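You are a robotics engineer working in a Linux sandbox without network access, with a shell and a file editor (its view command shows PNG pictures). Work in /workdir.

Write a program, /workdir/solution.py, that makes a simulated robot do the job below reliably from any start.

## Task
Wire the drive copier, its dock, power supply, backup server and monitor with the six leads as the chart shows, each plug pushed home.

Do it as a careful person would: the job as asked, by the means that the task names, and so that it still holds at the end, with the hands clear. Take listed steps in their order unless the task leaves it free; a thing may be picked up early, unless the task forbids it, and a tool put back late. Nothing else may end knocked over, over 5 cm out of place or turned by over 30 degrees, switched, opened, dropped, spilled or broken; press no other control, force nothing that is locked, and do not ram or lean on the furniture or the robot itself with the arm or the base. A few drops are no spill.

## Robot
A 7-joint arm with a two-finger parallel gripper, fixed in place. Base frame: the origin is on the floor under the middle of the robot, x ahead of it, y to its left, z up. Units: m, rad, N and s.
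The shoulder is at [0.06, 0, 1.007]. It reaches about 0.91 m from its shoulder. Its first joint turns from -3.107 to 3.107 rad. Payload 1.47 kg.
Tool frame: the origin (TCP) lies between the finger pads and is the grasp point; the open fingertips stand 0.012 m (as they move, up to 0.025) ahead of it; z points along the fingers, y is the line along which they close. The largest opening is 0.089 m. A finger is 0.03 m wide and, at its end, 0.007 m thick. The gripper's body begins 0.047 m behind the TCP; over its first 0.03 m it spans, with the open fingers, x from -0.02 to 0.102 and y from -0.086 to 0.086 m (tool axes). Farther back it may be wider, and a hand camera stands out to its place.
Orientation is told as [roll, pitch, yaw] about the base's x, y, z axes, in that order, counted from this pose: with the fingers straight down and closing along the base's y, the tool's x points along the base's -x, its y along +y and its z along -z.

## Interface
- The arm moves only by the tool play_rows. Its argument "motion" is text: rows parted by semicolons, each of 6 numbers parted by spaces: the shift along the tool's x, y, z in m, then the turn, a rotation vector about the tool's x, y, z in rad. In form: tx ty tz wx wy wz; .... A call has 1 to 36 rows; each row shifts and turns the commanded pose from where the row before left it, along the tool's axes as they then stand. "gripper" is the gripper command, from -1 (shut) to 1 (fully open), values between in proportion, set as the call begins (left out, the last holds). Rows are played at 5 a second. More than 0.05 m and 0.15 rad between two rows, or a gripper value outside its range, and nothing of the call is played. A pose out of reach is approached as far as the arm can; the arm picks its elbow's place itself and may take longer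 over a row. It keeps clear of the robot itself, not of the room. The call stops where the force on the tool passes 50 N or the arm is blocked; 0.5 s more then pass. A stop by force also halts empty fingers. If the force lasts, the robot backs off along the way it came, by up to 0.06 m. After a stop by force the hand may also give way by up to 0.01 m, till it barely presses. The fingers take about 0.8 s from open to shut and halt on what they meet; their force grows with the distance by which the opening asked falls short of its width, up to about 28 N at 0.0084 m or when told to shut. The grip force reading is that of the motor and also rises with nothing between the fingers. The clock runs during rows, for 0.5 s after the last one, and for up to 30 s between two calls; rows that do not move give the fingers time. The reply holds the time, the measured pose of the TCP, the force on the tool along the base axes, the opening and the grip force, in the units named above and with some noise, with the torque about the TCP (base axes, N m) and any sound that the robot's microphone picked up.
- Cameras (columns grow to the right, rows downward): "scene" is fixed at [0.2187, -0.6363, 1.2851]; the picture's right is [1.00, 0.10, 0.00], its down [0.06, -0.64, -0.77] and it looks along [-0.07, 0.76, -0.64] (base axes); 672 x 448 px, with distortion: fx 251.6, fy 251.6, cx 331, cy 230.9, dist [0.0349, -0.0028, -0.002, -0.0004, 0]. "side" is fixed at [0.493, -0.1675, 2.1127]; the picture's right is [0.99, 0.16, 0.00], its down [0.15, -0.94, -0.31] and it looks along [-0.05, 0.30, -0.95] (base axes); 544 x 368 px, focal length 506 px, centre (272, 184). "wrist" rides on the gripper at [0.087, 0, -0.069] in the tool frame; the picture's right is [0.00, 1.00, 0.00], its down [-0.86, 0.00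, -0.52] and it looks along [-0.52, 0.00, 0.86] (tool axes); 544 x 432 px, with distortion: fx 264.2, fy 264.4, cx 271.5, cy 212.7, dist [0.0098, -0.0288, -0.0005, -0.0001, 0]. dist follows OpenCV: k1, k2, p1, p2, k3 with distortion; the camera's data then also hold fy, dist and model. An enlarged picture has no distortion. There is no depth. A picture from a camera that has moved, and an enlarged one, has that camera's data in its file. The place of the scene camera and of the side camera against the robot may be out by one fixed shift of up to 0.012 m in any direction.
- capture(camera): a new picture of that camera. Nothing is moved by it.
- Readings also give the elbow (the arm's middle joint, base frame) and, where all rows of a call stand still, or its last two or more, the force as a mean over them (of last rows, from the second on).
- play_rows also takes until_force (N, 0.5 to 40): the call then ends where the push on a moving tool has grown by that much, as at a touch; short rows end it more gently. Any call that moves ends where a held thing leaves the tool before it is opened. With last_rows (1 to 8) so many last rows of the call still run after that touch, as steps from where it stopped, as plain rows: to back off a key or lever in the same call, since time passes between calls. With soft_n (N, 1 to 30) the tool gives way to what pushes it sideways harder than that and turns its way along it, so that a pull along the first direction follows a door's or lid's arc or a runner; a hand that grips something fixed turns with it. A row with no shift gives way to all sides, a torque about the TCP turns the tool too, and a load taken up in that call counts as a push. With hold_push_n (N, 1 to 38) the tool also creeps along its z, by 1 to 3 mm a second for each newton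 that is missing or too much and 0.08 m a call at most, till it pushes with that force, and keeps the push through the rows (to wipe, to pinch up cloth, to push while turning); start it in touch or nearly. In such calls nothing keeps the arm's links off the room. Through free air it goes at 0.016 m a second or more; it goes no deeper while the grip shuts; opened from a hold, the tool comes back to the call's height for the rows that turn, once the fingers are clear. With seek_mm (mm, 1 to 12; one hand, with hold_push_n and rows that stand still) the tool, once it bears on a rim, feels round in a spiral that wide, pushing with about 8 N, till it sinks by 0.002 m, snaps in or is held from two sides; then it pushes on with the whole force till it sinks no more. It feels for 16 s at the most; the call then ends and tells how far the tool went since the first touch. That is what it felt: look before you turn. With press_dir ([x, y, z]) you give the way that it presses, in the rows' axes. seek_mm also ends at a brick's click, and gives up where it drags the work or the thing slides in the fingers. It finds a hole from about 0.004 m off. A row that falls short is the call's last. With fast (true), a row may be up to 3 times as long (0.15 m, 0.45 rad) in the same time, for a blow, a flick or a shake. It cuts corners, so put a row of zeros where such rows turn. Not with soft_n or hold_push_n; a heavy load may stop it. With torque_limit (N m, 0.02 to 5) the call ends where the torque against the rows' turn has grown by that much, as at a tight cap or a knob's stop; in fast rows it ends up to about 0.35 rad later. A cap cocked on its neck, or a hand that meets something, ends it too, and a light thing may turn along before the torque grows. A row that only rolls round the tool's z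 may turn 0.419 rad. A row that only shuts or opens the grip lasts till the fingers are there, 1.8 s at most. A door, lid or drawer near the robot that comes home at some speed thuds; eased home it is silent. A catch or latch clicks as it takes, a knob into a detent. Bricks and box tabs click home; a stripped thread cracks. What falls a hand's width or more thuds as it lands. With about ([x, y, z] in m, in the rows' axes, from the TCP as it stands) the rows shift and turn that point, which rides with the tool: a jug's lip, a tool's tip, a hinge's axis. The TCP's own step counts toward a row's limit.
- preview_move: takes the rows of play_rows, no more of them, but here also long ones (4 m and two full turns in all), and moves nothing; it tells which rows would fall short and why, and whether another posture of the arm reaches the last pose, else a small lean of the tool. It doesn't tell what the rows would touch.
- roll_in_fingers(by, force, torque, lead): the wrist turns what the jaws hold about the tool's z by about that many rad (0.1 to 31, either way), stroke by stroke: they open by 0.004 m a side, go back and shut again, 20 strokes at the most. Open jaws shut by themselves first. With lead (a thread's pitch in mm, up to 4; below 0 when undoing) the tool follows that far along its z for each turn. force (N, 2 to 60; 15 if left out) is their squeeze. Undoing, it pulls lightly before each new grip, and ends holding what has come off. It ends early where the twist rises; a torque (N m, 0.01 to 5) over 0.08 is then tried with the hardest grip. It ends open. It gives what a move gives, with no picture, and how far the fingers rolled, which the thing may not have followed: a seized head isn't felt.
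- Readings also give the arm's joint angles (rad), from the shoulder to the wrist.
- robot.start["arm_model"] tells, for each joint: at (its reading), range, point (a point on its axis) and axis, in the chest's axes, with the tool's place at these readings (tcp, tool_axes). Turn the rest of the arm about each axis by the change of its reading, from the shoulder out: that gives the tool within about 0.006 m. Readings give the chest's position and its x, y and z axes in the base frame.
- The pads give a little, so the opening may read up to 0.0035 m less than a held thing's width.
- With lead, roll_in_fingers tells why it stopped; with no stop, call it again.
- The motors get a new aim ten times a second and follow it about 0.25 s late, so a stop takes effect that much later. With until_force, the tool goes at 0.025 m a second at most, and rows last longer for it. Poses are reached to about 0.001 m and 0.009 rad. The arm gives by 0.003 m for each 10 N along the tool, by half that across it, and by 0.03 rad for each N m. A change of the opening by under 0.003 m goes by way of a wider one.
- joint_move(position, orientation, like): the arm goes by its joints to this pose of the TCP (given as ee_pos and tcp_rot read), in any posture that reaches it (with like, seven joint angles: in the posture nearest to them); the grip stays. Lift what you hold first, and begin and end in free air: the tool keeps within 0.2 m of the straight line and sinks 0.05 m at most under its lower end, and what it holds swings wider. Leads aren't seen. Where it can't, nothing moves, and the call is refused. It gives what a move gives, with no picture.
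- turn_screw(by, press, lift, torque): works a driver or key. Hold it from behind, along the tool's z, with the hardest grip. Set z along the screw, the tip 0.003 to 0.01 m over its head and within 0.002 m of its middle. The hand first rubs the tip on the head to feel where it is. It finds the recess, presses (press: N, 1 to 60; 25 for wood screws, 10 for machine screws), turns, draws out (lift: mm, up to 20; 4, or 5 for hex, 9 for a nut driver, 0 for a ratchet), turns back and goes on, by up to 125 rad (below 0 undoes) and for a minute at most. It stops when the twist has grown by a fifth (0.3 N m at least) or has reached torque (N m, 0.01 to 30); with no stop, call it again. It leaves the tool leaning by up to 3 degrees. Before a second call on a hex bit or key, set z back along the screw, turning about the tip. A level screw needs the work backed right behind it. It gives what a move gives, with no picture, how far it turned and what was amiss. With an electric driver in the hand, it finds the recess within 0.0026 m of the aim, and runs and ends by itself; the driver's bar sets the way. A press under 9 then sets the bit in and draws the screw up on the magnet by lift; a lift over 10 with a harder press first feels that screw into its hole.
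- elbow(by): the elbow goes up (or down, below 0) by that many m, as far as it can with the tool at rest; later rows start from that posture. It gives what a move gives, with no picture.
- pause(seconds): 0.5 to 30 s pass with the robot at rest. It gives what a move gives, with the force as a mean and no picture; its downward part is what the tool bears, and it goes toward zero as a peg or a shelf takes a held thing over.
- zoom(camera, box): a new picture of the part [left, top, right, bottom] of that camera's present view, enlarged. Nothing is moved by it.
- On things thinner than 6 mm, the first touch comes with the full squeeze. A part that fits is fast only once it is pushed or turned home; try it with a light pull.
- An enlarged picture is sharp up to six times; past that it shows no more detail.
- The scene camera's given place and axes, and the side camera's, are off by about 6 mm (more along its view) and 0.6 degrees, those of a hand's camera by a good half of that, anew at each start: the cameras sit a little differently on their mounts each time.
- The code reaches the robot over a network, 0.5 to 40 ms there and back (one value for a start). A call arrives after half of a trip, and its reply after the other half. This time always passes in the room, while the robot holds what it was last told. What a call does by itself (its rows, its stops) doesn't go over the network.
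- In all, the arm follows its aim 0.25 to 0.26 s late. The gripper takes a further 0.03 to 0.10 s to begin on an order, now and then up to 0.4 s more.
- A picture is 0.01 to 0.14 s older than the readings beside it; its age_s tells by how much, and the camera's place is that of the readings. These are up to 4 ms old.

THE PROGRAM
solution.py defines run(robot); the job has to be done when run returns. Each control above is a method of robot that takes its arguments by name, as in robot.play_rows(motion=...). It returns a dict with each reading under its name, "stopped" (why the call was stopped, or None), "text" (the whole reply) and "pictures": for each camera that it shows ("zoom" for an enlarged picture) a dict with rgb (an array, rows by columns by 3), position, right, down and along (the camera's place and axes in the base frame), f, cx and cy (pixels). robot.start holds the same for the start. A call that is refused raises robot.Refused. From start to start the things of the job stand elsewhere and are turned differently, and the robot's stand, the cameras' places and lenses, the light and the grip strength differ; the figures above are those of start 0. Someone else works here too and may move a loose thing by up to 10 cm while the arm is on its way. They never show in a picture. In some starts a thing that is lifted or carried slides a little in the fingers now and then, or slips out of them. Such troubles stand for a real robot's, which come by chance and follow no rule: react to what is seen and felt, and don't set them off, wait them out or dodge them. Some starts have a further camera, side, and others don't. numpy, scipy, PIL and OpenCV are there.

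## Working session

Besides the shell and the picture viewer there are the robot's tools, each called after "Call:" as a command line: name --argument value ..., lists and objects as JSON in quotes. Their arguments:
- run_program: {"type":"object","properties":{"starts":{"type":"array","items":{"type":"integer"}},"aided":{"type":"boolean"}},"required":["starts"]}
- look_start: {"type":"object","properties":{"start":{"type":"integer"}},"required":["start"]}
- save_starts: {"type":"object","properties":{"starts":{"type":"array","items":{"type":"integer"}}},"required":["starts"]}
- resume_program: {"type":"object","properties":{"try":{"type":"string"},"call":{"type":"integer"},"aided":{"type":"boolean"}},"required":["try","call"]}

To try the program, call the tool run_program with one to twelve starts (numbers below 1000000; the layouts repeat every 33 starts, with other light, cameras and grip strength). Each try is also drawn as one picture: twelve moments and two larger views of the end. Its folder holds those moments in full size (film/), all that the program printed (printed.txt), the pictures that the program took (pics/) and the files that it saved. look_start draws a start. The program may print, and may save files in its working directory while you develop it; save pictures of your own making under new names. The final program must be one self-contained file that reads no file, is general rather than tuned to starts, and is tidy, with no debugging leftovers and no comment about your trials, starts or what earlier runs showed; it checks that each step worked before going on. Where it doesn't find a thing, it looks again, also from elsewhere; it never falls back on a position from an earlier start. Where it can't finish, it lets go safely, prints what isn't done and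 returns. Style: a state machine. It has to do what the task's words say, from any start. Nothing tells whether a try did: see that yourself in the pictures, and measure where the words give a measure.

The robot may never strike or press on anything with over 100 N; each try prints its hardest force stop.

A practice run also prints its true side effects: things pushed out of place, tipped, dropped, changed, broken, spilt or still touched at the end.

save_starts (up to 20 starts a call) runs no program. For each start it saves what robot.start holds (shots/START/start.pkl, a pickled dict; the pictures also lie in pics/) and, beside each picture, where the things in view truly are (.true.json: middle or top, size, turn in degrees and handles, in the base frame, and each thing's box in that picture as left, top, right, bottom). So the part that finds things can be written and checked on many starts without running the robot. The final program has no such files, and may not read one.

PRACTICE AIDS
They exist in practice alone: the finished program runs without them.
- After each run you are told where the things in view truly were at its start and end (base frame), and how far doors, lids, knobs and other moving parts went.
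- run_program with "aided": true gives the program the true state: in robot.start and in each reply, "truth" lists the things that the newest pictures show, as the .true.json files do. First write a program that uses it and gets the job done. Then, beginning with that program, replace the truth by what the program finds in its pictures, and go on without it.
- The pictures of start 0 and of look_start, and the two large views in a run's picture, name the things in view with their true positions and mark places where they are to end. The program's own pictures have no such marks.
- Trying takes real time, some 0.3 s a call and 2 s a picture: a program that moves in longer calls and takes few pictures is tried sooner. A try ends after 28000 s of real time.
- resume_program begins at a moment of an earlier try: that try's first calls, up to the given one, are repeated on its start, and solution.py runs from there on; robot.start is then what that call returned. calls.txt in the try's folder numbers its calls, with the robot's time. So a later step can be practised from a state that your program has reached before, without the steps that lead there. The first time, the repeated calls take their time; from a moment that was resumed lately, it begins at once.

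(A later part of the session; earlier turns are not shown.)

```bash
cd /workdir && cat mk.sh && wc -l src/*.py && cat src/a_core.py src/b_bench.py
```

```text
#!/bin/bash
cd /workdir
cat src/a_core.py src/b_bench.py src/c_plugs.py src/d_hand.py src/e_survey.py src/f_plan.py src/g_job.py > final.py
if [ "$1" = final ]; then cp final.py solution.py; else cat final.py src/x_dev.py src/x_job.py > solution.py; fi
python3 -c "import solution" && wc -l solution.py
  195 src/a_core.py
  207 src/b_bench.py
  241 src/c_plugs.py
  117 src/d_hand.py
   54 src/e_survey.py
  274 src/f_plan.py
  221 src/g_job.py
   46 src/x_arm.py
   32 src/x_dev.py
   32 src/x_e1.py
   16 src/x_e2.py
   20 src/x_e3.py
   11 src/x_e4.py
   16 src/x_e5.py
   35 src/x_job.py
   19 src/x_s2.py
   87 src/x_survey.py
 1623 total
from collections import Counter, namedtuple
from copy import copy
from functools import cache
from heapq import heappop, heappush
from itertools import islice, product, takewhile

import cv2
import numpy as np
from scipy.optimize import least_squares
from scipy.spatial.transform import Rotation

UP = np.array([0.0, 0.0, 1.0])
deg = np.radians


# ---------------------------------------------------------------- geometry

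def turn(vector):
    """The rotation matrix of a rotation vector."""
    return cv2.Rodrigues(np.asarray(vector, float))[0]


def turn_vector(matrix):
    return Rotation.from_matrix(matrix).as_rotvec()


def wrap(angle):
    return (angle + np.pi) % (2 * np.pi) - np.pi


def heading(yaw):
    return np.array([np.cos(yaw), np.sin(yaw), 0.0])


def yaw_of(vector):
    return np.arctan2(vector[1], vector[0])


def level_axes(yaw):
    """Columns: ahead, left, up."""
    return turn(UP * yaw)


def hand_axes(yaw, tilt=0.0, roll=0.0):
    """Tool axes with the camera's side toward yaw and the fingers swung that way by tilt."""
    return level_axes(yaw) @ turn([roll, 0, 0]) @ turn([0, -tilt, 0]) @ np.diag([1.0, -1.0, -1.0])


TOOL_AT_ZERO = np.diag([-1.0, 1.0, -1.0])


def axes_of_reading(angles):
    return Rotation.from_euler("xyz", angles).as_matrix() @ TOOL_AT_ZERO


def reading_of_axes(axes):
    return Rotation.from_matrix(axes @ TOOL_AT_ZERO).as_euler("xyz")


class View:
    """A picture with its camera. mount is the camera's shift and turn against its given place."""

    def __init__(self, picture, mount=None):
        self.rgb = np.ascontiguousarray(picture["rgb"])
        self.size = np.array(self.rgb.shape[1::-1])
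        self.focal = np.array([picture["f"], picture.get("fy", picture["f"])], float)
        self.centre = np.array([picture["cx"], picture["cy"]], float) - 0.5
        self.dist = np.array(picture.get("dist", np.zeros(5)), float)
        self.given_origin = np.array(picture["position"], float)
        u, _, vt = np.linalg.svd(np.array([picture[k] for k in ("right", "down", "along")], float).T)
        self.given_axes = u @ vt
        self.set_mount(np.zeros(6) if mount is None else mount)

    def set_mount(self, mount):
        self.origin = self.given_origin + self.given_axes @ mount[:3]
        self.axes = self.given_axes @ turn(mount[3:])

    def project(self, points):
        """Pixels of points; those behind the camera or far off its axis land outside the picture."""
        local = (np.asarray(points) - self.origin) @ self.axes
        depth = np.maximum(local[..., 2], 1e-6)
        x, y = local[..., 0] / depth, local[..., 1] / depth
        if self.dist.any():
            k1, k2, p1, p2, k3 = self.dist
            r2 = np.minimum(x * x + y * y, 2.7)
            gain = 1 + r2 * (k1 + r2 * (k2 + r2 * k3))
            xy = np.clip(x * y, -2.7, 2.7)
            x, y = (x * gain + 2 * p1 * xy + p2 * (r2 + 2 * np.minimum(x * x, 2.7)),
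                    y * gain + 2 * p2 * xy + p1 * (r2 + 2 * np.minimum(y * y, 2.7)))
        return np.clip(np.stack([x, y], -1) * self.focal + self.centre, -9999, 9999)

    def rays(self, pixels):
        flat = (np.asarray(pixels, float).reshape(-1, 1, 2) - self.centre) / self.focal
        if self.dist.any():
            flat = cv2.undistortPoints(flat, np.eye(3), self.dist)
        return np.c_[flat[:, 0], np.ones(len(flat))] @ self.axes.T

    def on_plane(self, pixels, point, normal):
        rays = self.rays(pixels)
        return self.origin + rays * ((point - self.origin) @ normal / (rays @ normal))[:, None]

    def pixel_size(self, point):
        return (point - self.origin) @ self.axes[:, 2] / self.focal[0]

    def shows(self, pixels, margin=0):
        return ((pixels >= margin) & (pixels <= self.size - 1 - margin)).all(-1)

    def sample(self, points, image=None):
        """The picture at a grid of points, and which of them it shows."""
        pixels = self.project(points).astype(np.float32)
        image = self.rgb if image is None else image
        values = cv2.remap(image, pixels, None, cv2.INTER_LINEAR, borderMode=cv2.BORDER_REPLICATE)
        return values, self.shows(pixels)


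def grid(origin, across, down):
    """Points origin + across[j] + down[i]."""
    return origin + down[:, None, :] + across[None, :, :]


ARM_LENGTH, WRIST_LENGTH, WRIST_OFFSET = 0.646, 0.247, 0.076


class Chain:
    """The arm's kinematics, to choose postures and to tell what is within reach."""

    def __init__(self, start):
        model, chest = start["arm_model"], np.array(start["chest position"])
        self.at, self.range = np.array(model["at"]), np.array(model["range"])
        self.points = np.array(model["point"]) + chest
        self.directions = np.array([a / np.linalg.norm(a) for a in model["axis"]])
        self.tcp, self.tool_axes = np.array(model["tcp"]) + chest, np.array(model["tool_axes"]).T
        self.shoulder = self.points[1]

    def forward(self, joints):
        """TCP, tool axes, and each joint's point and axis."""
        rotation, shift, points, directions = np.eye(3), np.zeros(3), [], []
        for point, direction, change in zip(self.points, self.directions, joints - self.at):
            points.append(rotation @ point + shift)
            directions.append(rotation @ direction)
            step = turn(direction * change)
            shift = shift + rotation @ (point - step @ point)
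            rotation = rotation @ step
        return rotation @ self.tcp + shift, rotation @ self.tool_axes, np.array(points), np.array(directions)

    def solve(self, position, axes, joints, steps=30):
        """Joint angles for a pose, searched from joints on, or None."""
        joints = np.array(joints, float)
        low, high = self.range[:, 0] + 0.15, self.range[:, 1] - 0.15
        for _ in range(steps):
            tcp, tool, points, directions = self.forward(joints)
            error = np.r_[position - tcp, 0.3 * turn_vector(axes @ tool.T)]
            if np.linalg.norm(error) < 3e-4:
                return joints
            jacobian = np.r_[np.cross(directions, tcp - points).T, 0.3 * directions.T]
            for _ in range(2):
                step = jacobian.T @ np.linalg.solve(jacobian @ jacobian.T + 1e-4 * np.eye(6), error)
                jacobian[:, (joints <= low) & (step < 0) | (joints >= high) & (step > 0)] = 0
            joints = np.clip(joints + step * min(1.0, 0.3 / max(np.abs(step).max(), 1e-9)), low, high)
        return None

    def is_roomy(self, joints):
        elbow, wrist = self.forward(joints)[2][[3, 5]] - self.shoulder
        return elbow[2] > 0.0 and np.hypot(*wrist[:2]) > 0.17

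    def spare_reach(self, position, axes):
        """How much farther the arm could stretch at a pose."""
        wrist = position - WRIST_LENGTH * axes[:, 2] - self.shoulder
        along = wrist @ axes[:, 2]
        return ARM_LENGTH - np.hypot(along, np.sqrt(wrist @ wrist - along ** 2) - WRIST_OFFSET)

    def postures(self, position, axes):
        """Yields roomy elbow-up postures for a pose, the plainest first."""
        if self.spare_reach(position, axes) < 0:
            return
        wrist = position - WRIST_LENGTH * axes[:, 2] - self.shoulder
        twist = wrap(yaw_of(wrist) - yaw_of(np.cross(UP, axes[:, 1])))
        for swing, bend in ((0.0, 0.8), (0.0, -0.8), (0.6, 0.8), (-0.6, 0.8), (0.6, -0.8), (-0.6, -0.8)):
            for roll in (twist, -twist) if abs(twist) > 2.3 else (twist,):
                seed = [yaw_of(wrist) - swing, 0.4, swing, 1.9, 0.0, bend, np.clip(roll, -2.7, 2.7)]
                joints = self.solve(position, axes, seed)
                if joints is not None and self.is_roomy(joints):
                    yield joints

    def follow(self, joints, poses):
        """The posture after going through the poses on straight lines, or None if the arm gets stuck."""
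        for position, axes in poses:
            start, tool = self.forward(joints)[:2]
            twist = turn_vector(tool.T @ axes)
            count = int(max(np.linalg.norm(position - start) / 0.1, np.linalg.norm(twist) / 0.4)) + 1
            for part in np.arange(1, count + 1) / count:
                joints = self.solve(start + part * (position - start), tool @ turn(part * twist), joints, 12)
                if joints is None or not self.is_roomy(joints):
                    return None
        return joints


# ---------------------------------------------------------------- the devices and their sockets

USUAL_BENCH = 0.74
SOCKET_HEIGHT = 0.034
BOX_HEIGHT, BOX_DEPTH = 0.085, 0.115
RIM = 0.0008
HOLES = {"usb": (0.0130, 0.0055), "barrel": (0.0060, 0.0060), "network": (0.0128, 0.0090), "video": (0.0150, 0.0055)}

# Each device's place along the row (to the right of the copier's middle), its width, whether its
# front is dark, and its sockets with their kind and their place from the front's middle.
DEVICES = {
    "dock": (-0.380, 0.155, True, {"OLD": ("usb", -0.050), "NEW": ("usb", 0.0), "POWER": ("barrel", 0.050)}),
    "supply": (-0.215, 0.110, False, {"DOCK": ("barrel", -0.027), "COPIER": ("barrel", 0.027)}),
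    "copier": (0.0, 0.254, True, {"POWER": ("barrel", -0.100), "SOURCE": ("usb", -0.050), "TARGET": ("usb", 0.0),
                                  "NETWORK": ("network", 0.050), "SCREEN": ("video", 0.100)}),
    "server": (0.210, 0.100, False, {"NETWORK": ("network", 0.0)}),
    "monitor": (0.365, 0.147, True, {"SCREEN": ("video", -0.020)}),
}


class Device:
    """A box on the bench. foot is the middle of its front's lower edge; yaw points into the front."""

    def __init__(self, name, foot, yaw):
        self.name, self.foot, self.yaw = name, np.array(foot), yaw
        self.place, self.width, self.dark, self.sockets = DEVICES[name]
        self.views = []

    @property
    def inward(self):
        return heading(self.yaw)

    @property
    def right(self):
        return heading(self.yaw - np.pi / 2)

    def to_row(self, points):
        """Points as their way from the foot: to the right, inward and up."""
        return (points - self.foot) @ level_axes(self.yaw - np.pi / 2)

    def from_row(self, points):
        return self.foot + points @ level_axes(self.yaw - np.pi / 2).T

    def socket(self, label):
        return self.foot + self.sockets[label][1] * self.right + SOCKET_HEIGHT * UP

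    def patch(self, view, middle, half, pitch):
        """The front around a point as seen square on, in the colour that reflections spoil least."""
        across, down = (np.arange(-round(h / pitch), round(h / pitch) + 1)[:, None] * pitch for h in half)
        rgb, shown = view.sample(grid(middle, across * self.right, -down * UP))
        return rgb.min(2).astype(np.float32), shown


def detail(image, sigma):
    return image - cv2.GaussianBlur(image, (0, 0), sigma)


def socket_template(kind, dark, pitch):
    """A socket as it looks square on: a dark hole in a light rim."""
    half = np.array(HOLES[kind]) / 2
    x, y = np.meshgrid(*(np.arange(-round((h + 0.003) / pitch), round((h + 0.003) / pitch) + 1) * pitch for h in half))
    out = np.hypot(x, y) - half[0] if kind == "barrel" else np.maximum(np.abs(x) - half[0], np.abs(y) - half[1])
    drawn = np.clip(out / pitch + 0.5, 0, 1) - dark * 0.9 * np.clip((out - RIM) / pitch + 0.5, 0, 1)
    return detail(cv2.GaussianBlur(drawn.astype(np.float32), (0, 0), 0.0004 / pitch), 0.0015 / pitch)


def search_front(device, reach, swing):
    """Moves the device, by up to reach and swing, to where its sockets show best in its views.

    Gives their mean likeness there.
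    """
    pitch, half = 0.0004, np.array([device.width / 2 + 2 * reach, 0.015 + 1.5 * reach])
    middle = device.foot + SOCKET_HEIGHT * UP
    steps = np.arange(-reach, reach + 0.001, 0.002)
    across, depth, rise, yaw = (a.ravel()[:, None] for a in np.meshgrid(
        steps, steps, np.arange(-0.008, 0.009, 0.002), np.arange(-swing, swing + 0.001, deg(1.5))))
    shifts = across * device.right + depth * device.inward + rise * UP
    total = 0.0
    for view in device.views:
        image = detail(device.patch(view, middle, half, pitch)[0], 0.0015 / pitch)
        for kind, place in device.sockets.values():
            template = socket_template(kind, device.dark, pitch)
            likeness = cv2.matchTemplate(image, template, cv2.TM_CCOEFF_NORMED)
            likeness = cv2.GaussianBlur(cv2.dilate(np.maximum(likeness, 0), np.ones((13, 13))), (0, 0), 2)
            rays = middle - view.origin + shifts + place * (np.cos(yaw) * device.right + np.sin(yaw) * device.inward)
            seen = rays * ((middle - view.origin) @ device.inward / (rays @ device.inward))[:, None]
            seen += view.origin - middle
            rows, columns = (np.clip(along / pitch + size / 2, 0, size - 1).astype(int)
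                             for along, size in zip((-seen[:, 2], seen @ device.right), likeness.shape))
            total = total + likeness[rows, columns]
    best = np.argmax(total)
    device.foot, device.yaw = device.foot + shifts[best], device.yaw + yaw[best, 0]
    return total[best] / len(device.views) / len(device.sockets)


def best_match(image, template):
    """The template's offset from the image's middle in pixels, and how alike they are there."""
    match = cv2.matchTemplate(image, template, cv2.TM_CCOEFF_NORMED)
    _, likeness, _, (x, y) = cv2.minMaxLoc(match)
    if not (0 < x < match.shape[1] - 1 and 0 < y < match.shape[0] - 1):
        return np.zeros(2), 0.0
    fine = [(a - c) / (2 * min(a - 2 * b + c, -1e-9)) for a, b, c in (match[y, x - 1:x + 2], match[y - 1:y + 2, x])]
    return np.array([x, y]) + fine - (np.array(match.shape[::-1]) - 1) / 2, likeness


def sight_socket(device, label, view, reach):
    """The pixel of a socket's middle, or None."""
    pitch, kind = 0.00015, device.sockets[label][0]
    middle = device.socket(label)
    image, shown = device.patch(view, middle, np.array(HOLES[kind]) / 2 + 0.003 + reach, pitch)
    offset, likeness = best_match(detail(image, 0.0015 / pitch), socket_template(kind, device.dark, pitch))
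    if likeness < 0.5 or shown.mean() < 0.8:
        return None
    return view.project(middle + pitch * (offset[0] * device.right - offset[1] * UP))


def sight_lettering(device, first, second):
    """Pairs of pixels at which two views show the same bit of the lettering on a front."""
    pitch, half, pairs = 0.00025, np.array([0.009, 0.007]), []
    for height in (0.052, 0.067):
        for place in np.arange(-device.width / 2 + 0.016, device.width / 2 - 0.015, 0.017):
            middle = device.foot + place * device.right + height * UP
            template, shown = device.patch(first, middle, half, pitch)
            image, also = device.patch(second, middle, half + 0.004, pitch)
            if not (shown.all() and also.all()) or np.diff(template, axis=1).std() < 2.5:
                continue
            offset, likeness = best_match(detail(image, 6), detail(template, 6))
            if likeness > 0.8:
                moved = middle + pitch * (offset[0] * device.right - offset[1] * UP)
                pairs.append((first.project(middle), second.project(moved)))
    return np.array(pairs).reshape(-1, 2, 2)


def adjust(devices, mount, reach):
    """Fits the row of devices and the camera's mount to all views of the fronts.

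    Gives the mount and, for each device, its sockets' worst miss (infinite if one went unseen).
    """
    sights, ties = [], []
    for device in devices:
        sights += [(device, label, view, sight_socket(device, label, view, reach))
                   for view in device.views for label in device.sockets]
        ties += [(device, a, b, sight_lettering(device, a, b)) for a, b in zip(device.views, device.views[1:])]

    def miss(device, label, view, pixel):
        return view.on_plane(pixel, device.foot, device.inward)[0] - device.socket(label)

    def residuals(x):
        for device, (across, depth) in zip(devices, x[10:].reshape(-1, 2)):
            device.yaw = x[9]
            device.foot = x[6:9] + (device.place + across) * device.right + depth * device.inward
            for view in device.views:
                view.set_mount(x[:6])
        errors = [miss(*sight) / 0.0001 for sight in sights if sight[3] is not None]
        errors += [(a.on_plane(pairs[:, 0], device.foot, device.inward)
                    - b.on_plane(pairs[:, 1], device.foot, device.inward)).ravel() / 0.0002
                   for device, a, b, pairs in ties if len(pairs)]
        return np.concatenate(errors + [x[:3] / 0.004, x[3:6] / 0.008, x[10:] / 0.0003])

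    first = devices[0]
    offsets = [((d.foot - first.foot) @ first.right - d.place, (d.foot - first.foot) @ first.inward) for d in devices]
    x = least_squares(residuals, np.r_[mount, first.foot, first.yaw, np.ravel(offsets)],
                      loss="soft_l1", x_scale=0.01, max_nfev=60).x
    residuals(x)
    return x[:6], {device: max(np.inf if s[3] is None else np.linalg.norm(miss(*s)) for s in sights if s[0] is device)
                   for device in devices}


def blue_outlines(view):
    hsv = cv2.cvtColor(cv2.GaussianBlur(view.rgb, (0, 0), 1.0), cv2.COLOR_RGB2HSV)
    mask = cv2.morphologyEx(cv2.inRange(hsv, (98, 85, 22), (122, 255, 255)), cv2.MORPH_CLOSE, np.ones((3, 3)))
    outlines = cv2.findContours(mask, cv2.RETR_EXTERNAL, cv2.CHAIN_APPROX_NONE)[0]
    return [outline[:, 0] for outline in sorted(outlines, key=cv2.contourArea, reverse=True)[:4]]


def spot_copier(views, shoulder):
    """Roughly where the largest blue thing within reach is, or None."""
    best, largest = None, 0.004
    for view in views:
        for outline in blue_outlines(view):
            point = view.on_plane(outline.mean(0), (USUAL_BENCH + 0.05) * UP, UP)[0]
            depth = (point - view.origin) @ view.axes[:, 2]
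            area = cv2.contourArea(outline) * (depth / view.focal[0]) ** 2
            if depth > 0 and area > largest and np.hypot(*(point - shoulder)[:2]) < 0.9:
                best, largest = point, area
    return best


def fit_copier(view, middle, yaw):
    """The copier from its outline in a view from above, or None."""
    outlines = blue_outlines(view)
    if not outlines or not view.shows(outlines[0], 2).all():
        return None
    angles = np.arange(32) * np.pi / 16
    directions = np.array([np.cos(angles), np.sin(angles)])
    extent = (outlines[0] @ directions).max(0)
    corners = np.array([[a, b, c] for a in (0, BOX_DEPTH) for b in (-0.127, 0.127) for c in (0.004, 0.080)])

    def residuals(x):
        return (view.project(x[:3] + corners @ level_axes(x[3]).T) @ directions).max(0) - extent

    foot = middle - 0.05 * (heading(yaw) + UP)
    fit = min((least_squares(residuals, np.r_[foot, yaw + swing], loss="soft_l1", x_scale=[0.01, 0.01, 0.01, 0.1])
               for swing in (0.0, 0.6, -0.6)), key=lambda result: result.cost)
    return Device("copier", fit.x[:3], fit.x[3]) if np.median(np.abs(fit.fun)) < 3 else None
```

```bash
cd /workdir && cat src/c_plugs.py
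```

```text
# ---------------------------------------------------------------- the leads and their plugs

# The chart: each lead's two sockets, the left one first.
CHART = {
    "red": (("dock", "OLD"), ("copier", "SOURCE")),
    "green": (("dock", "NEW"), ("copier", "TARGET")),
    "white": (("dock", "POWER"), ("supply", "DOCK")),
    "black": (("supply", "COPIER"), ("copier", "POWER")),
    "yellow": (("copier", "NETWORK"), ("server", "NETWORK")),
    "purple": (("copier", "SCREEN"), ("monitor", "SCREEN")),
}
HUES = {"red": (2, 22), "yellow": (60, 30), "green": (138, 42), "purple": (272, 30)}

# Each kind of plug: its body's width, height and rounding, and the length of its metal tip.
PLUGS = {"usb": (0.017, 0.011, 0.0015, 0.009), "barrel": (0.012, 0.012, 0.0036, 0.010),
         "network": (0.015, 0.013, 0.0015, 0.013), "video": (0.021, 0.011, 0.0015, 0.009)}
HALF_BODY, CABLE = 0.014, 0.004
BENCH_EDGE, BENCH_ENDS = -0.29, (-0.595, 0.565)
PITCH = 0.001


def other_leads(colour):
    return [other for other in CHART if other != colour]


def ramp(values, low, high):
    return np.clip((values - low) / (high - low), 0, 1)


def tint(rgb, colour):
    """How saturated the pixels are in a lead's hue."""
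    hue, saturation, value = cv2.split(cv2.cvtColor(rgb.astype(np.float32), cv2.COLOR_RGB2HSV))
    middle, spread = HUES[colour]
    return saturation * value / (value + 15) * ramp(np.abs((hue - middle + 180) % 360 - 180), spread, 0.6 * spread)


class Plug:
    """A plug's body: its middle and its axes (toward the tip, to the left, up)."""

    def __init__(self, colour, middle, axes):
        self.colour, self.middle, self.axes, self.fit = colour, middle, axes, 0.0
        device, label = CHART[colour][0]
        self.width, self.height, self.rounding, self.tip = PLUGS[DEVICES[device][3][label][0]]

    @property
    def yaw(self):
        return yaw_of(self.axes[:, 0])

    def at(self, middle, axes):
        """The same plug at another pose."""
        moved = copy(self)
        moved.middle, moved.axes = middle, axes
        return moved

    def hull(self):
        """Points on the rounded body, in its own axes."""
        signs = np.array(list(product((-1, 0, 1), repeat=3)), float)
        corners = signs[signs.all(1)] * ([HALF_BODY, self.width / 2, self.height / 2] - np.full(3, self.rounding))
        bulges = [self.rounding * s / np.linalg.norm(s) for s in signs if s.any()]
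        return (corners[:, None] + bulges).reshape(-1, 3)

    def surroundings(self, reach):
        return self.middle + reach * np.array([[1, 1, 0], [1, -1, 0], [-1, 1, 0], [-1, -1, 0]])

    def outline(self, view):
        """Points along the body's outline in a view (in its own axes), with the outward directions in the picture."""
        hull = self.hull()
        pixels = view.project(self.middle + hull @ self.axes.T).astype(np.float32)
        order = cv2.convexHull(pixels, returnPoints=False)[:, 0]
        order = np.r_[order, order[0]]
        steps = np.diff(pixels[order], axis=0)
        lengths = np.maximum(np.linalg.norm(steps, axis=1), 1e-6)
        run = np.r_[0, np.cumsum(lengths)]
        marks = (np.arange(80) + 0.5) / 80 * run[-1]
        points = np.array([np.interp(marks, run, values) for values in hull[order].T]).T
        edges = np.searchsorted(run, marks) - 1
        return points, (steps[:, ::-1] * [1, -1] / lengths[:, None])[edges]

    def contrast(self, view):
        """A picture that is higher on this plug than around it."""
        if self.colour in HUES:
            return 2 * tint(view.rgb, self.colour)
        if self.colour == "white":
            return np.log(view.rgb.min(2).astype(np.float32) + 10)
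        return -0.7 * np.log(view.rgb.max(2).astype(np.float32) + 10)

    def edges(self, view, image, reach):
        """The outline's points that have an edge within reach: point, outward direction, the edge's pixel."""
        size = view.pixel_size(self.middle)
        points, normals = self.outline(view)
        pixels = view.project(self.middle + points @ self.axes.T)
        parts = np.linspace(-1, 1, 61)
        probes = pixels[:, None] + parts[:, None] * (reach / size + 1) * normals[:, None]
        inner, outer = (cv2.remap(image, (probes + side * max(0.0003 / size, 1.0) * normals[:, None]).astype(np.float32),
                                  None, cv2.INTER_LINEAR, borderMode=cv2.BORDER_REPLICATE) for side in (-1, 1))
        best = np.arange(len(points)), ((inner - outer) * (1 - 0.3 * np.abs(parts))).argmax(1)
        sharp = ((inner - outer)[best] > 0.08) & view.shows(pixels, 2)
        return points[sharp], normals[sharp], probes[best][sharp]

    def refine(self, views, slack):
        """Fits the body's outline to the views. slack is how far it may shift and turn, in its own axes.

        Sets and gives the share of the outline that lies on an edge.
        """
        middle, axes, x = self.middle, self.axes, np.zeros(7)
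        sizes = [view.pixel_size(middle) for view in views]
        images = [cv2.GaussianBlur(self.contrast(view), (0, 0), max(0.0002 / size, 0.6)) for view, size in zip(views, sizes)]

        def misses(x):
            self.middle, self.axes = middle + axes @ (x[:3] * slack[:3]), axes @ turn(x[3:6] * slack[3:])
            return np.concatenate([(((view.project(self.middle + points @ self.axes.T) - pixels) * normals).sum(1) + x[6]) * size
                                   for view, size, (points, normals, pixels) in zip(views, sizes, edges)])

        for reach in (0.004, 0.003, 0.002, 0.001, 0.001):
            edges = [self.edges(view, image, reach) for view, image in zip(views, images)]
            noise = 0.2 * (reach + max(sizes))
            slopes = np.array([misses(x + 0.01 * unit) - misses(x) for unit in np.eye(7)]).T / 0.01
            for _ in range(4):
                errors = misses(x)
                weighted = slopes.T * 0.3 / (noise ** 2 + errors ** 2)
                x = x - np.linalg.solve(weighted @ slopes + np.eye(7), weighted @ errors + x)
            errors = misses(x)
        self.fit = np.sum(np.abs(errors) < 0.0004 + 0.3 * max(sizes)) / (80 * len(views))
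        return self.fit


@cache
def plug_templates(width):
    """A lying plug from above at each bearing: positive on the body and the cable, negative beside them."""
    across, down = np.meshgrid(*[np.arange(-36, 37) * PITCH] * 2)
    templates = []
    for angle in np.arange(36) * np.pi / 18:
        x = across * np.cos(angle) - down * np.sin(angle)
        y = np.abs(across * np.sin(angle) + down * np.cos(angle)) - width / 2
        parts = ((0.75, (np.abs(x) < 0.013) & (y < -0.001)),
                 (0.25, (x < -0.014) & (x > -0.032) & (y < 0.002 - width / 2)),
                 (-0.4, (np.abs(x) < 0.014) & (y > 0.003) & (y < 0.007)),
                 (-0.3, (x > 0.019) & (x < 0.034) & (y < 0)),
                 (-0.3, (x < -0.019) & (x > -0.028) & (y > 0.005 - width / 2) & (y < 0.011 - width / 2)))
        templates.append(sum(weight * part / part.sum() for weight, part in parts).astype(np.float32))
    return templates


class Sheet:
    """The bench in front of the row as a view shows it, drawn from straight above, with a mask for each lead."""

    def __init__(self, view, row):
        self.view, self.row = view, row
        corners = row.to_row(view.on_plane(view.size * [[0, 0], [0, 1], [1, 0], [1, 1]], row.foot, UP))
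        left, right = np.clip([corners[:, 0].min(), corners[:, 0].max()], *BENCH_ENDS)
        near, far = np.clip([corners[:, 1].min(), corners[:, 1].max()], BENCH_EDGE - 0.03, 0.0)
        places, depths = np.meshgrid(np.arange(left, right + 0.002, PITCH), np.arange(far, near - 0.002, -PITCH))
        self.corner = np.array([left, far])
        rgb, self.shown = view.sample(row.from_row(np.stack([places, depths, np.full_like(places, 0.006)], -1)))
        bench = self.shown & (depths > BENCH_EDGE + 0.004) & (depths < -0.006)
        for place, _, _, _ in DEVICES.values():
            bench &= (np.abs(places - place) > 0.016) | (depths < -0.028)
        weight = bench[..., None] * np.ones(3, np.float32)
        around = (cv2.blur(rgb * weight, (91, 91)) + 0.128) / (cv2.blur(weight, (91, 91)) + 0.001)
        ground = cv2.medianBlur(np.where(weight > 0, rgb, around).astype(np.uint8), 61)
        relative = rgb / np.maximum(ground, 1).astype(np.float32)
        self.masks = {colour: ramp(tint(150 * relative, colour), 0.12, 0.26) * self.shown for colour in HUES}
        plain = (bench | self.shown & (depths < BENCH_EDGE + 0.005)) * (1 - np.max(list(self.masks.values()), axis=0))
        self.masks["white"] = ramp(relative.min(2), 1.07, 1.18) * plain
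        self.masks["black"] = cv2.morphologyEx(ramp(relative.max(2), 0.68, 0.48) * plain, cv2.MORPH_OPEN, np.ones((3, 3)))

    def read(self, points, colours):
        """How surely one of these leads lies under each point, and which of the points the sheet shows."""
        cells = np.round((self.row.to_row(points)[..., :2] - self.corner) * [1, -1] / PITCH).astype(int)
        inside = np.clip(cells, 0, np.array(self.shown.shape[::-1]) - 1)
        index = inside[..., 1], inside[..., 0]
        return np.max([self.masks[colour][index] for colour in colours], axis=0), self.shown[index] & (cells == inside).all(-1)

    def trace(self, plug):
        """Points 5 mm apart along the cable behind a plug, as far as this sheet shows it, up to 0.22 m."""
        points, yaw, gap = [plug.middle - 0.018 * plug.axes[:, 0]], plug.yaw + np.pi, 0
        swings = deg(np.arange(-40, 41, 5))
        feeler = np.array(list(product((0.004, 0.007, 0.010, 0.013), (-0.0015, 0, 0.0015), [0])))
        while len(points) < 45 and gap < 4:
            probes = points[-1] + np.array([feeler @ level_axes(yaw + swing).T for swing in swings])
            own, others = (np.mean(np.prod(self.read(probes, colours), axis=0), axis=1)
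                           for colours in ([plug.colour], other_leads(plug.colour)))
            best = np.argmax(own + 0.15 * others - 0.2 * np.abs(swings))
            yaw, gap = yaw + swings[best], gap + 1 if own[best] < 0.35 else 0
            points.append(points[-1] + 0.005 * heading(yaw))
        points = np.array(points[:len(points) - gap])
        points[:, 2] = self.row.foot[2] + CABLE / 2
        return points

    def outermost(self, colour):
        """The place at which a lead comes nearest to the bench's edge, as a plug that points outward; or None."""
        rows = max(int((self.corner[1] - BENCH_EDGE - 0.006) / PITCH), 1)
        count, labels, sizes, _ = cv2.connectedComponentsWithStats((self.masks[colour][:rows] > 0.7).astype(np.uint8))
        down, across = np.nonzero(np.isin(labels, [label for label in range(1, count) if sizes[label, cv2.CC_STAT_AREA] > 120]))
        if len(down) == 0:
            return None
        point = self.row.from_row(np.r_[self.corner + PITCH * np.array([across[-1], -down[-1]]), 0.006])
        ends = [Plug(colour, point + 0.018 * heading(yaw), level_axes(yaw)) for yaw in self.row.yaw + deg([180, 130, 230, 90, 270])]
        return max(ends, key=lambda end: len(self.trace(end)))

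    def plugs(self, colour):
        """The plugs of a lead that seem to lie here, fitted to the picture."""
        found, mask = [], np.pad(self.masks[colour].astype(np.float32), 48)
        mask = (mask + 3 * cv2.morphologyEx(mask, cv2.MORPH_CLOSE, np.ones((7, 7)))) / 4
        templates = plug_templates(Plug(colour, None, None).width)
        solid = cv2.blur(mask, (9, 9))
        solid = cv2.GaussianBlur(solid, (0, 0), 4) * (solid > 0.7)
        for _ in range(8):
            _, fill, _, (x, y) = cv2.minMaxLoc(solid)
            if fill == 0:
                break
            scores = np.array([cv2.matchTemplate(mask[y - 48:y + 49, x - 48:x + 49], t, cv2.TM_CCORR) for t in templates])
            bearing, down, across = np.unravel_index(scores.argmax(), scores.shape)
            cv2.circle(solid, (x, y), 13, 0, -1)
            if scores.max() > 0.5:
                middle = self.row.from_row(np.r_[self.corner + PITCH * np.array([x + across - 60, 60 - y - down]), 0.006])
                plug = Plug(colour, middle, level_axes(self.row.yaw - np.pi / 2 + bearing * np.pi / 18))
                plug.refine([self.view], np.array([0.004, 0.004, 0.0005, 0.02, 0.02, 0.2]))
                plug.fit *= scores.max()
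                found.append(plug)
        return found


def distinct(plugs):
    """The plugs that fit well, the best first, without repeats."""
    kept = []
    for plug in sorted(plugs, key=lambda plug: -plug.fit):
        if plug.fit > 0.4 and all(np.linalg.norm(plug.middle - other.middle) > 0.012 + 0.01 * (plug.fit < 0.6) for other in kept):
            kept.append(plug)
    return kept


def cover(sheets, points, colours):
    """How surely one of these leads lies under each point, by the first of the sheets that shows it."""
    values = np.zeros(points.shape[:-1])
    for sheet in reversed(sheets):
        read, shown = sheet.read(points, colours)
        values[shown] = read[shown]
    return values
```

```bash
cd /workdir && cat src/d_hand.py src/e_survey.py
```

```text
# ---------------------------------------------------------------- the arm

STILL = np.zeros(6)
WIDEST = 0.089


class Hand:
    """The arm, its gripper and its camera, with the readings of the last call."""

    def __init__(self, robot):
        self.robot, self.chain, self.heard_pop = robot, Chain(robot.start), False
        self.note(robot.start)
        self.camera = View(robot.start["pictures"]["wrist"])
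        self.camera_shift = self.axes.T @ (self.camera.origin - self.position)
        self.camera_axes = self.axes.T @ self.camera.axes
        self.mount, self.free_height = np.zeros(6), USUAL_BENCH + 0.18

    def note(self, reply):
        self.reply, self.width, self.joints = reply, reply["width"], np.array(reply["joint angles"])
        self.position, self.axes = np.array(reply["ee_pos"]), axes_of_reading(reply["tcp_rot"])
        self.heard_pop |= self.heard("pop")
        return reply

    def heard(self, sound):
        return any(line.startswith("heard") and sound in line for line in self.reply.get("text", "").splitlines())

    def is_at(self, position, axes, slack=0.004):
        return np.linalg.norm(position - self.position) < slack and np.linalg.norm(turn_vector(axes.T @ self.axes)) < 0.04

    def play(self, rows, **options):
        for first in range(0, len(rows), 36):
            motion = "; ".join(" ".join(f"{value:.6f}" for value in row) for row in rows[first:first + 36])
            if self.note(self.robot.play_rows(motion=motion, **options))["stopped"]:
                break
        return self.reply

    def move(self, position, axes=None, step=0.04, still=1, **options):
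        """Goes along a straight line and tells whether it got there."""
        axes = self.axes if axes is None else axes
        shift, twist = position - self.position, turn_vector(self.axes.T @ axes)
        count = int(max(np.linalg.norm(shift) / step, np.linalg.norm(twist) / 0.14)) + 1
        rows = [np.r_[(self.axes @ turn(twist * i / count)).T @ shift, twist] / count for i in range(count)]
        self.play(rows + [STILL] * still, **options)
        return self.is_at(position, axes)

    def joint_move(self, joints):
        position, axes = self.chain.forward(joints)[:2]
        try:
            self.note(self.robot.joint_move(position=position.tolist(), orientation=reading_of_axes(axes).tolist(),
                                            like=joints.tolist()))
        except self.robot.Refused:
            return False
        return self.is_at(position, axes, 0.01)

    def keeps_level(self, joints):
        """Whether the straight way of the joints to a posture keeps the tool close to a straight line."""
        goal = self.chain.forward(joints)[0]
        misses = np.array([self.chain.forward(self.joints + part * (joints - self.joints))[0]
                           - self.position - part * (goal - self.position) for part in (0.2, 0.4, 0.6, 0.8)])
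        return misses[:, 2].min() > -0.015 and np.linalg.norm(misses, axis=1).max() < 0.05

    def rise(self, height):
        if self.position[2] < height - 0.01:
            self.move(np.r_[self.position[:2], height], still=0)

    def swing_to(self, joints, height):
        """Goes into a posture, at a height unless the way is short and level; tells whether it got there."""
        position, axes = self.chain.forward(joints)[:2]
        if not self.keeps_level(joints):
            self.rise(height)
            over = self.chain.solve(np.r_[position[:2], height], axes, joints) if position[2] < height - 0.01 else None
            if over is not None and not self.joint_move(over):
                return False
        return self.joint_move(joints)

    def swing(self, position, axes, postures=None):
        """Goes through free air to a pose, in a roomy posture; tells whether it got there."""
        postures = list(self.chain.postures(position, axes)) if postures is None else postures
        postures = sorted(postures, key=lambda q: np.sum((q - self.joints) ** 2) + 2 * np.sum(q[[2, 4]] ** 2))
        if any(self.swing_to(joints, self.free_height) for joints in postures[:4]):
            return True
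        between = (self.position + position) / 2 - self.chain.shoulder
        rest = np.array([yaw_of(between), 0.0, 0.0, 2.0, 0.0, 1.0, 0.0])
        return bool(postures) and self.swing_to(rest, self.free_height) and self.swing_to(postures[0], self.free_height)

    def open(self, width):
        self.play([STILL] * 2, gripper=2 * width / WIDEST - 1)

    def settle(self):
        self.note(self.robot.pause(seconds=0.5))

    def pose_for_camera(self, origin, axes):
        return origin - axes @ self.camera_shift, axes

    def perch(self, target, distance, yaws, tilts, has_room=lambda position, axes: True):
        """Puts the camera where it has the target in the clear part of its picture; tells whether it could."""
        for tilt, yaw in product(tilts, yaws):
            axes = hand_axes(yaw, tilt)
            pose = self.pose_for_camera(target - distance * axes @ self.camera_axes @ [0.0, -0.3, 1.0], axes)
            if has_room(*pose) and self.swing(*pose):
                self.settle()
                return True
        return False

    def look(self, points=None):
        """A view from the hand: the whole picture, or enlarged around the points."""
        if points is None:
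            return View(self.robot.capture(camera="wrist")["pictures"]["wrist"], self.mount)
        self.camera.given_origin = self.position + self.axes @ self.camera_shift
        self.camera.given_axes = self.axes @ self.camera_axes
        self.camera.set_mount(self.mount)
        pixels = self.camera.project(points)
        low = np.clip(pixels.min(0), 0, self.camera.size - 60)
        box = np.r_[low, np.clip(pixels.max(0), low + 60, self.camera.size)].astype(int).tolist()
        return View(self.robot.zoom(camera="wrist", box=box)["pictures"]["zoom"], self.mount)


# ---------------------------------------------------------------- finding the bench

def find_copier(hand):
    """Looks down from ever new bearings till the copier's whole outline is in view; None if it never is."""
    shoulder = hand.chain.shoulder
    spot = spot_copier([View(picture) for picture in hand.robot.start["pictures"].values()], shoulder)
    sweep = [shoulder + 0.55 * heading(yaw) for yaw in deg([0, 50, -50, 100, -100])]
    for target in ([] if spot is None else [spot]) + sweep:
        for _ in range(3):
            yaw = yaw_of(target - shoulder)
            if not hand.perch(np.r_[target[:2], USUAL_BENCH], 0.39, [yaw], deg([33, 20, 45])):
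                break
            view = hand.look()
            target = spot_copier([view], shoulder)
            if target is None:
                break
            copier = fit_copier(view, target, yaw)
            if copier is not None:
                return copier
    return None


def view_front(hand, device, side, steep):
    """Adds a close view of a device's front, from its left (side 1) or its right (side -1)."""
    target = device.foot + 0.04 * UP
    bearing = device.yaw + np.clip(wrap(yaw_of(target - hand.chain.shoulder) - device.yaw), -0.3, 0.3)
    for tilt, elevation, aside in deg([(54, 42, 22), (46, 46, 22), (38, 54, 22), (34, 56, 32), (38, 54, 5)])[2 * steep:]:
        yaw = bearing - side * aside
        origin = target + 0.235 * (np.sin(elevation) * UP - np.cos(elevation) * heading(yaw))
        if hand.swing(*hand.pose_for_camera(origin, hand_axes(yaw, tilt))):
            hand.settle()
            device.views.append(hand.look([target + across * (device.width / 2 + 0.025) * device.right + rise * UP
                                           for across in (-1, 1) for rise in (-0.05, 0.05)]))
            return


def map_fronts(hand, copier):
    """All devices with their sockets measured, or None. It also calibrates the hand's camera."""
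    devices = []
    for index, name in enumerate(("copier", "supply", "dock", "server", "monitor")):
        device = Device(name, copier.foot + DEVICES[name][0] * copier.right, copier.yaw) if devices else copier
        for side, steep in ((1, index % 2), (-1, 1 - index % 2), (1, 1 - index % 2), (-1, index % 2)):
            view_front(hand, device, side, steep)
            if len(device.views) >= 2 and search_front(device, 0.025, 0.0 if devices else deg(9)) > 0.4:
                break
        else:
            return None
        devices.append(device)
        adjust(devices[:1], hand.mount, 0.004)
    for reach in (0.005, 0.003, 0.002):
        hand.mount, misses = adjust(devices, hand.mount, reach)
    return {device.name: device for device in devices} if max(misses.values()) < 0.0015 else None
```

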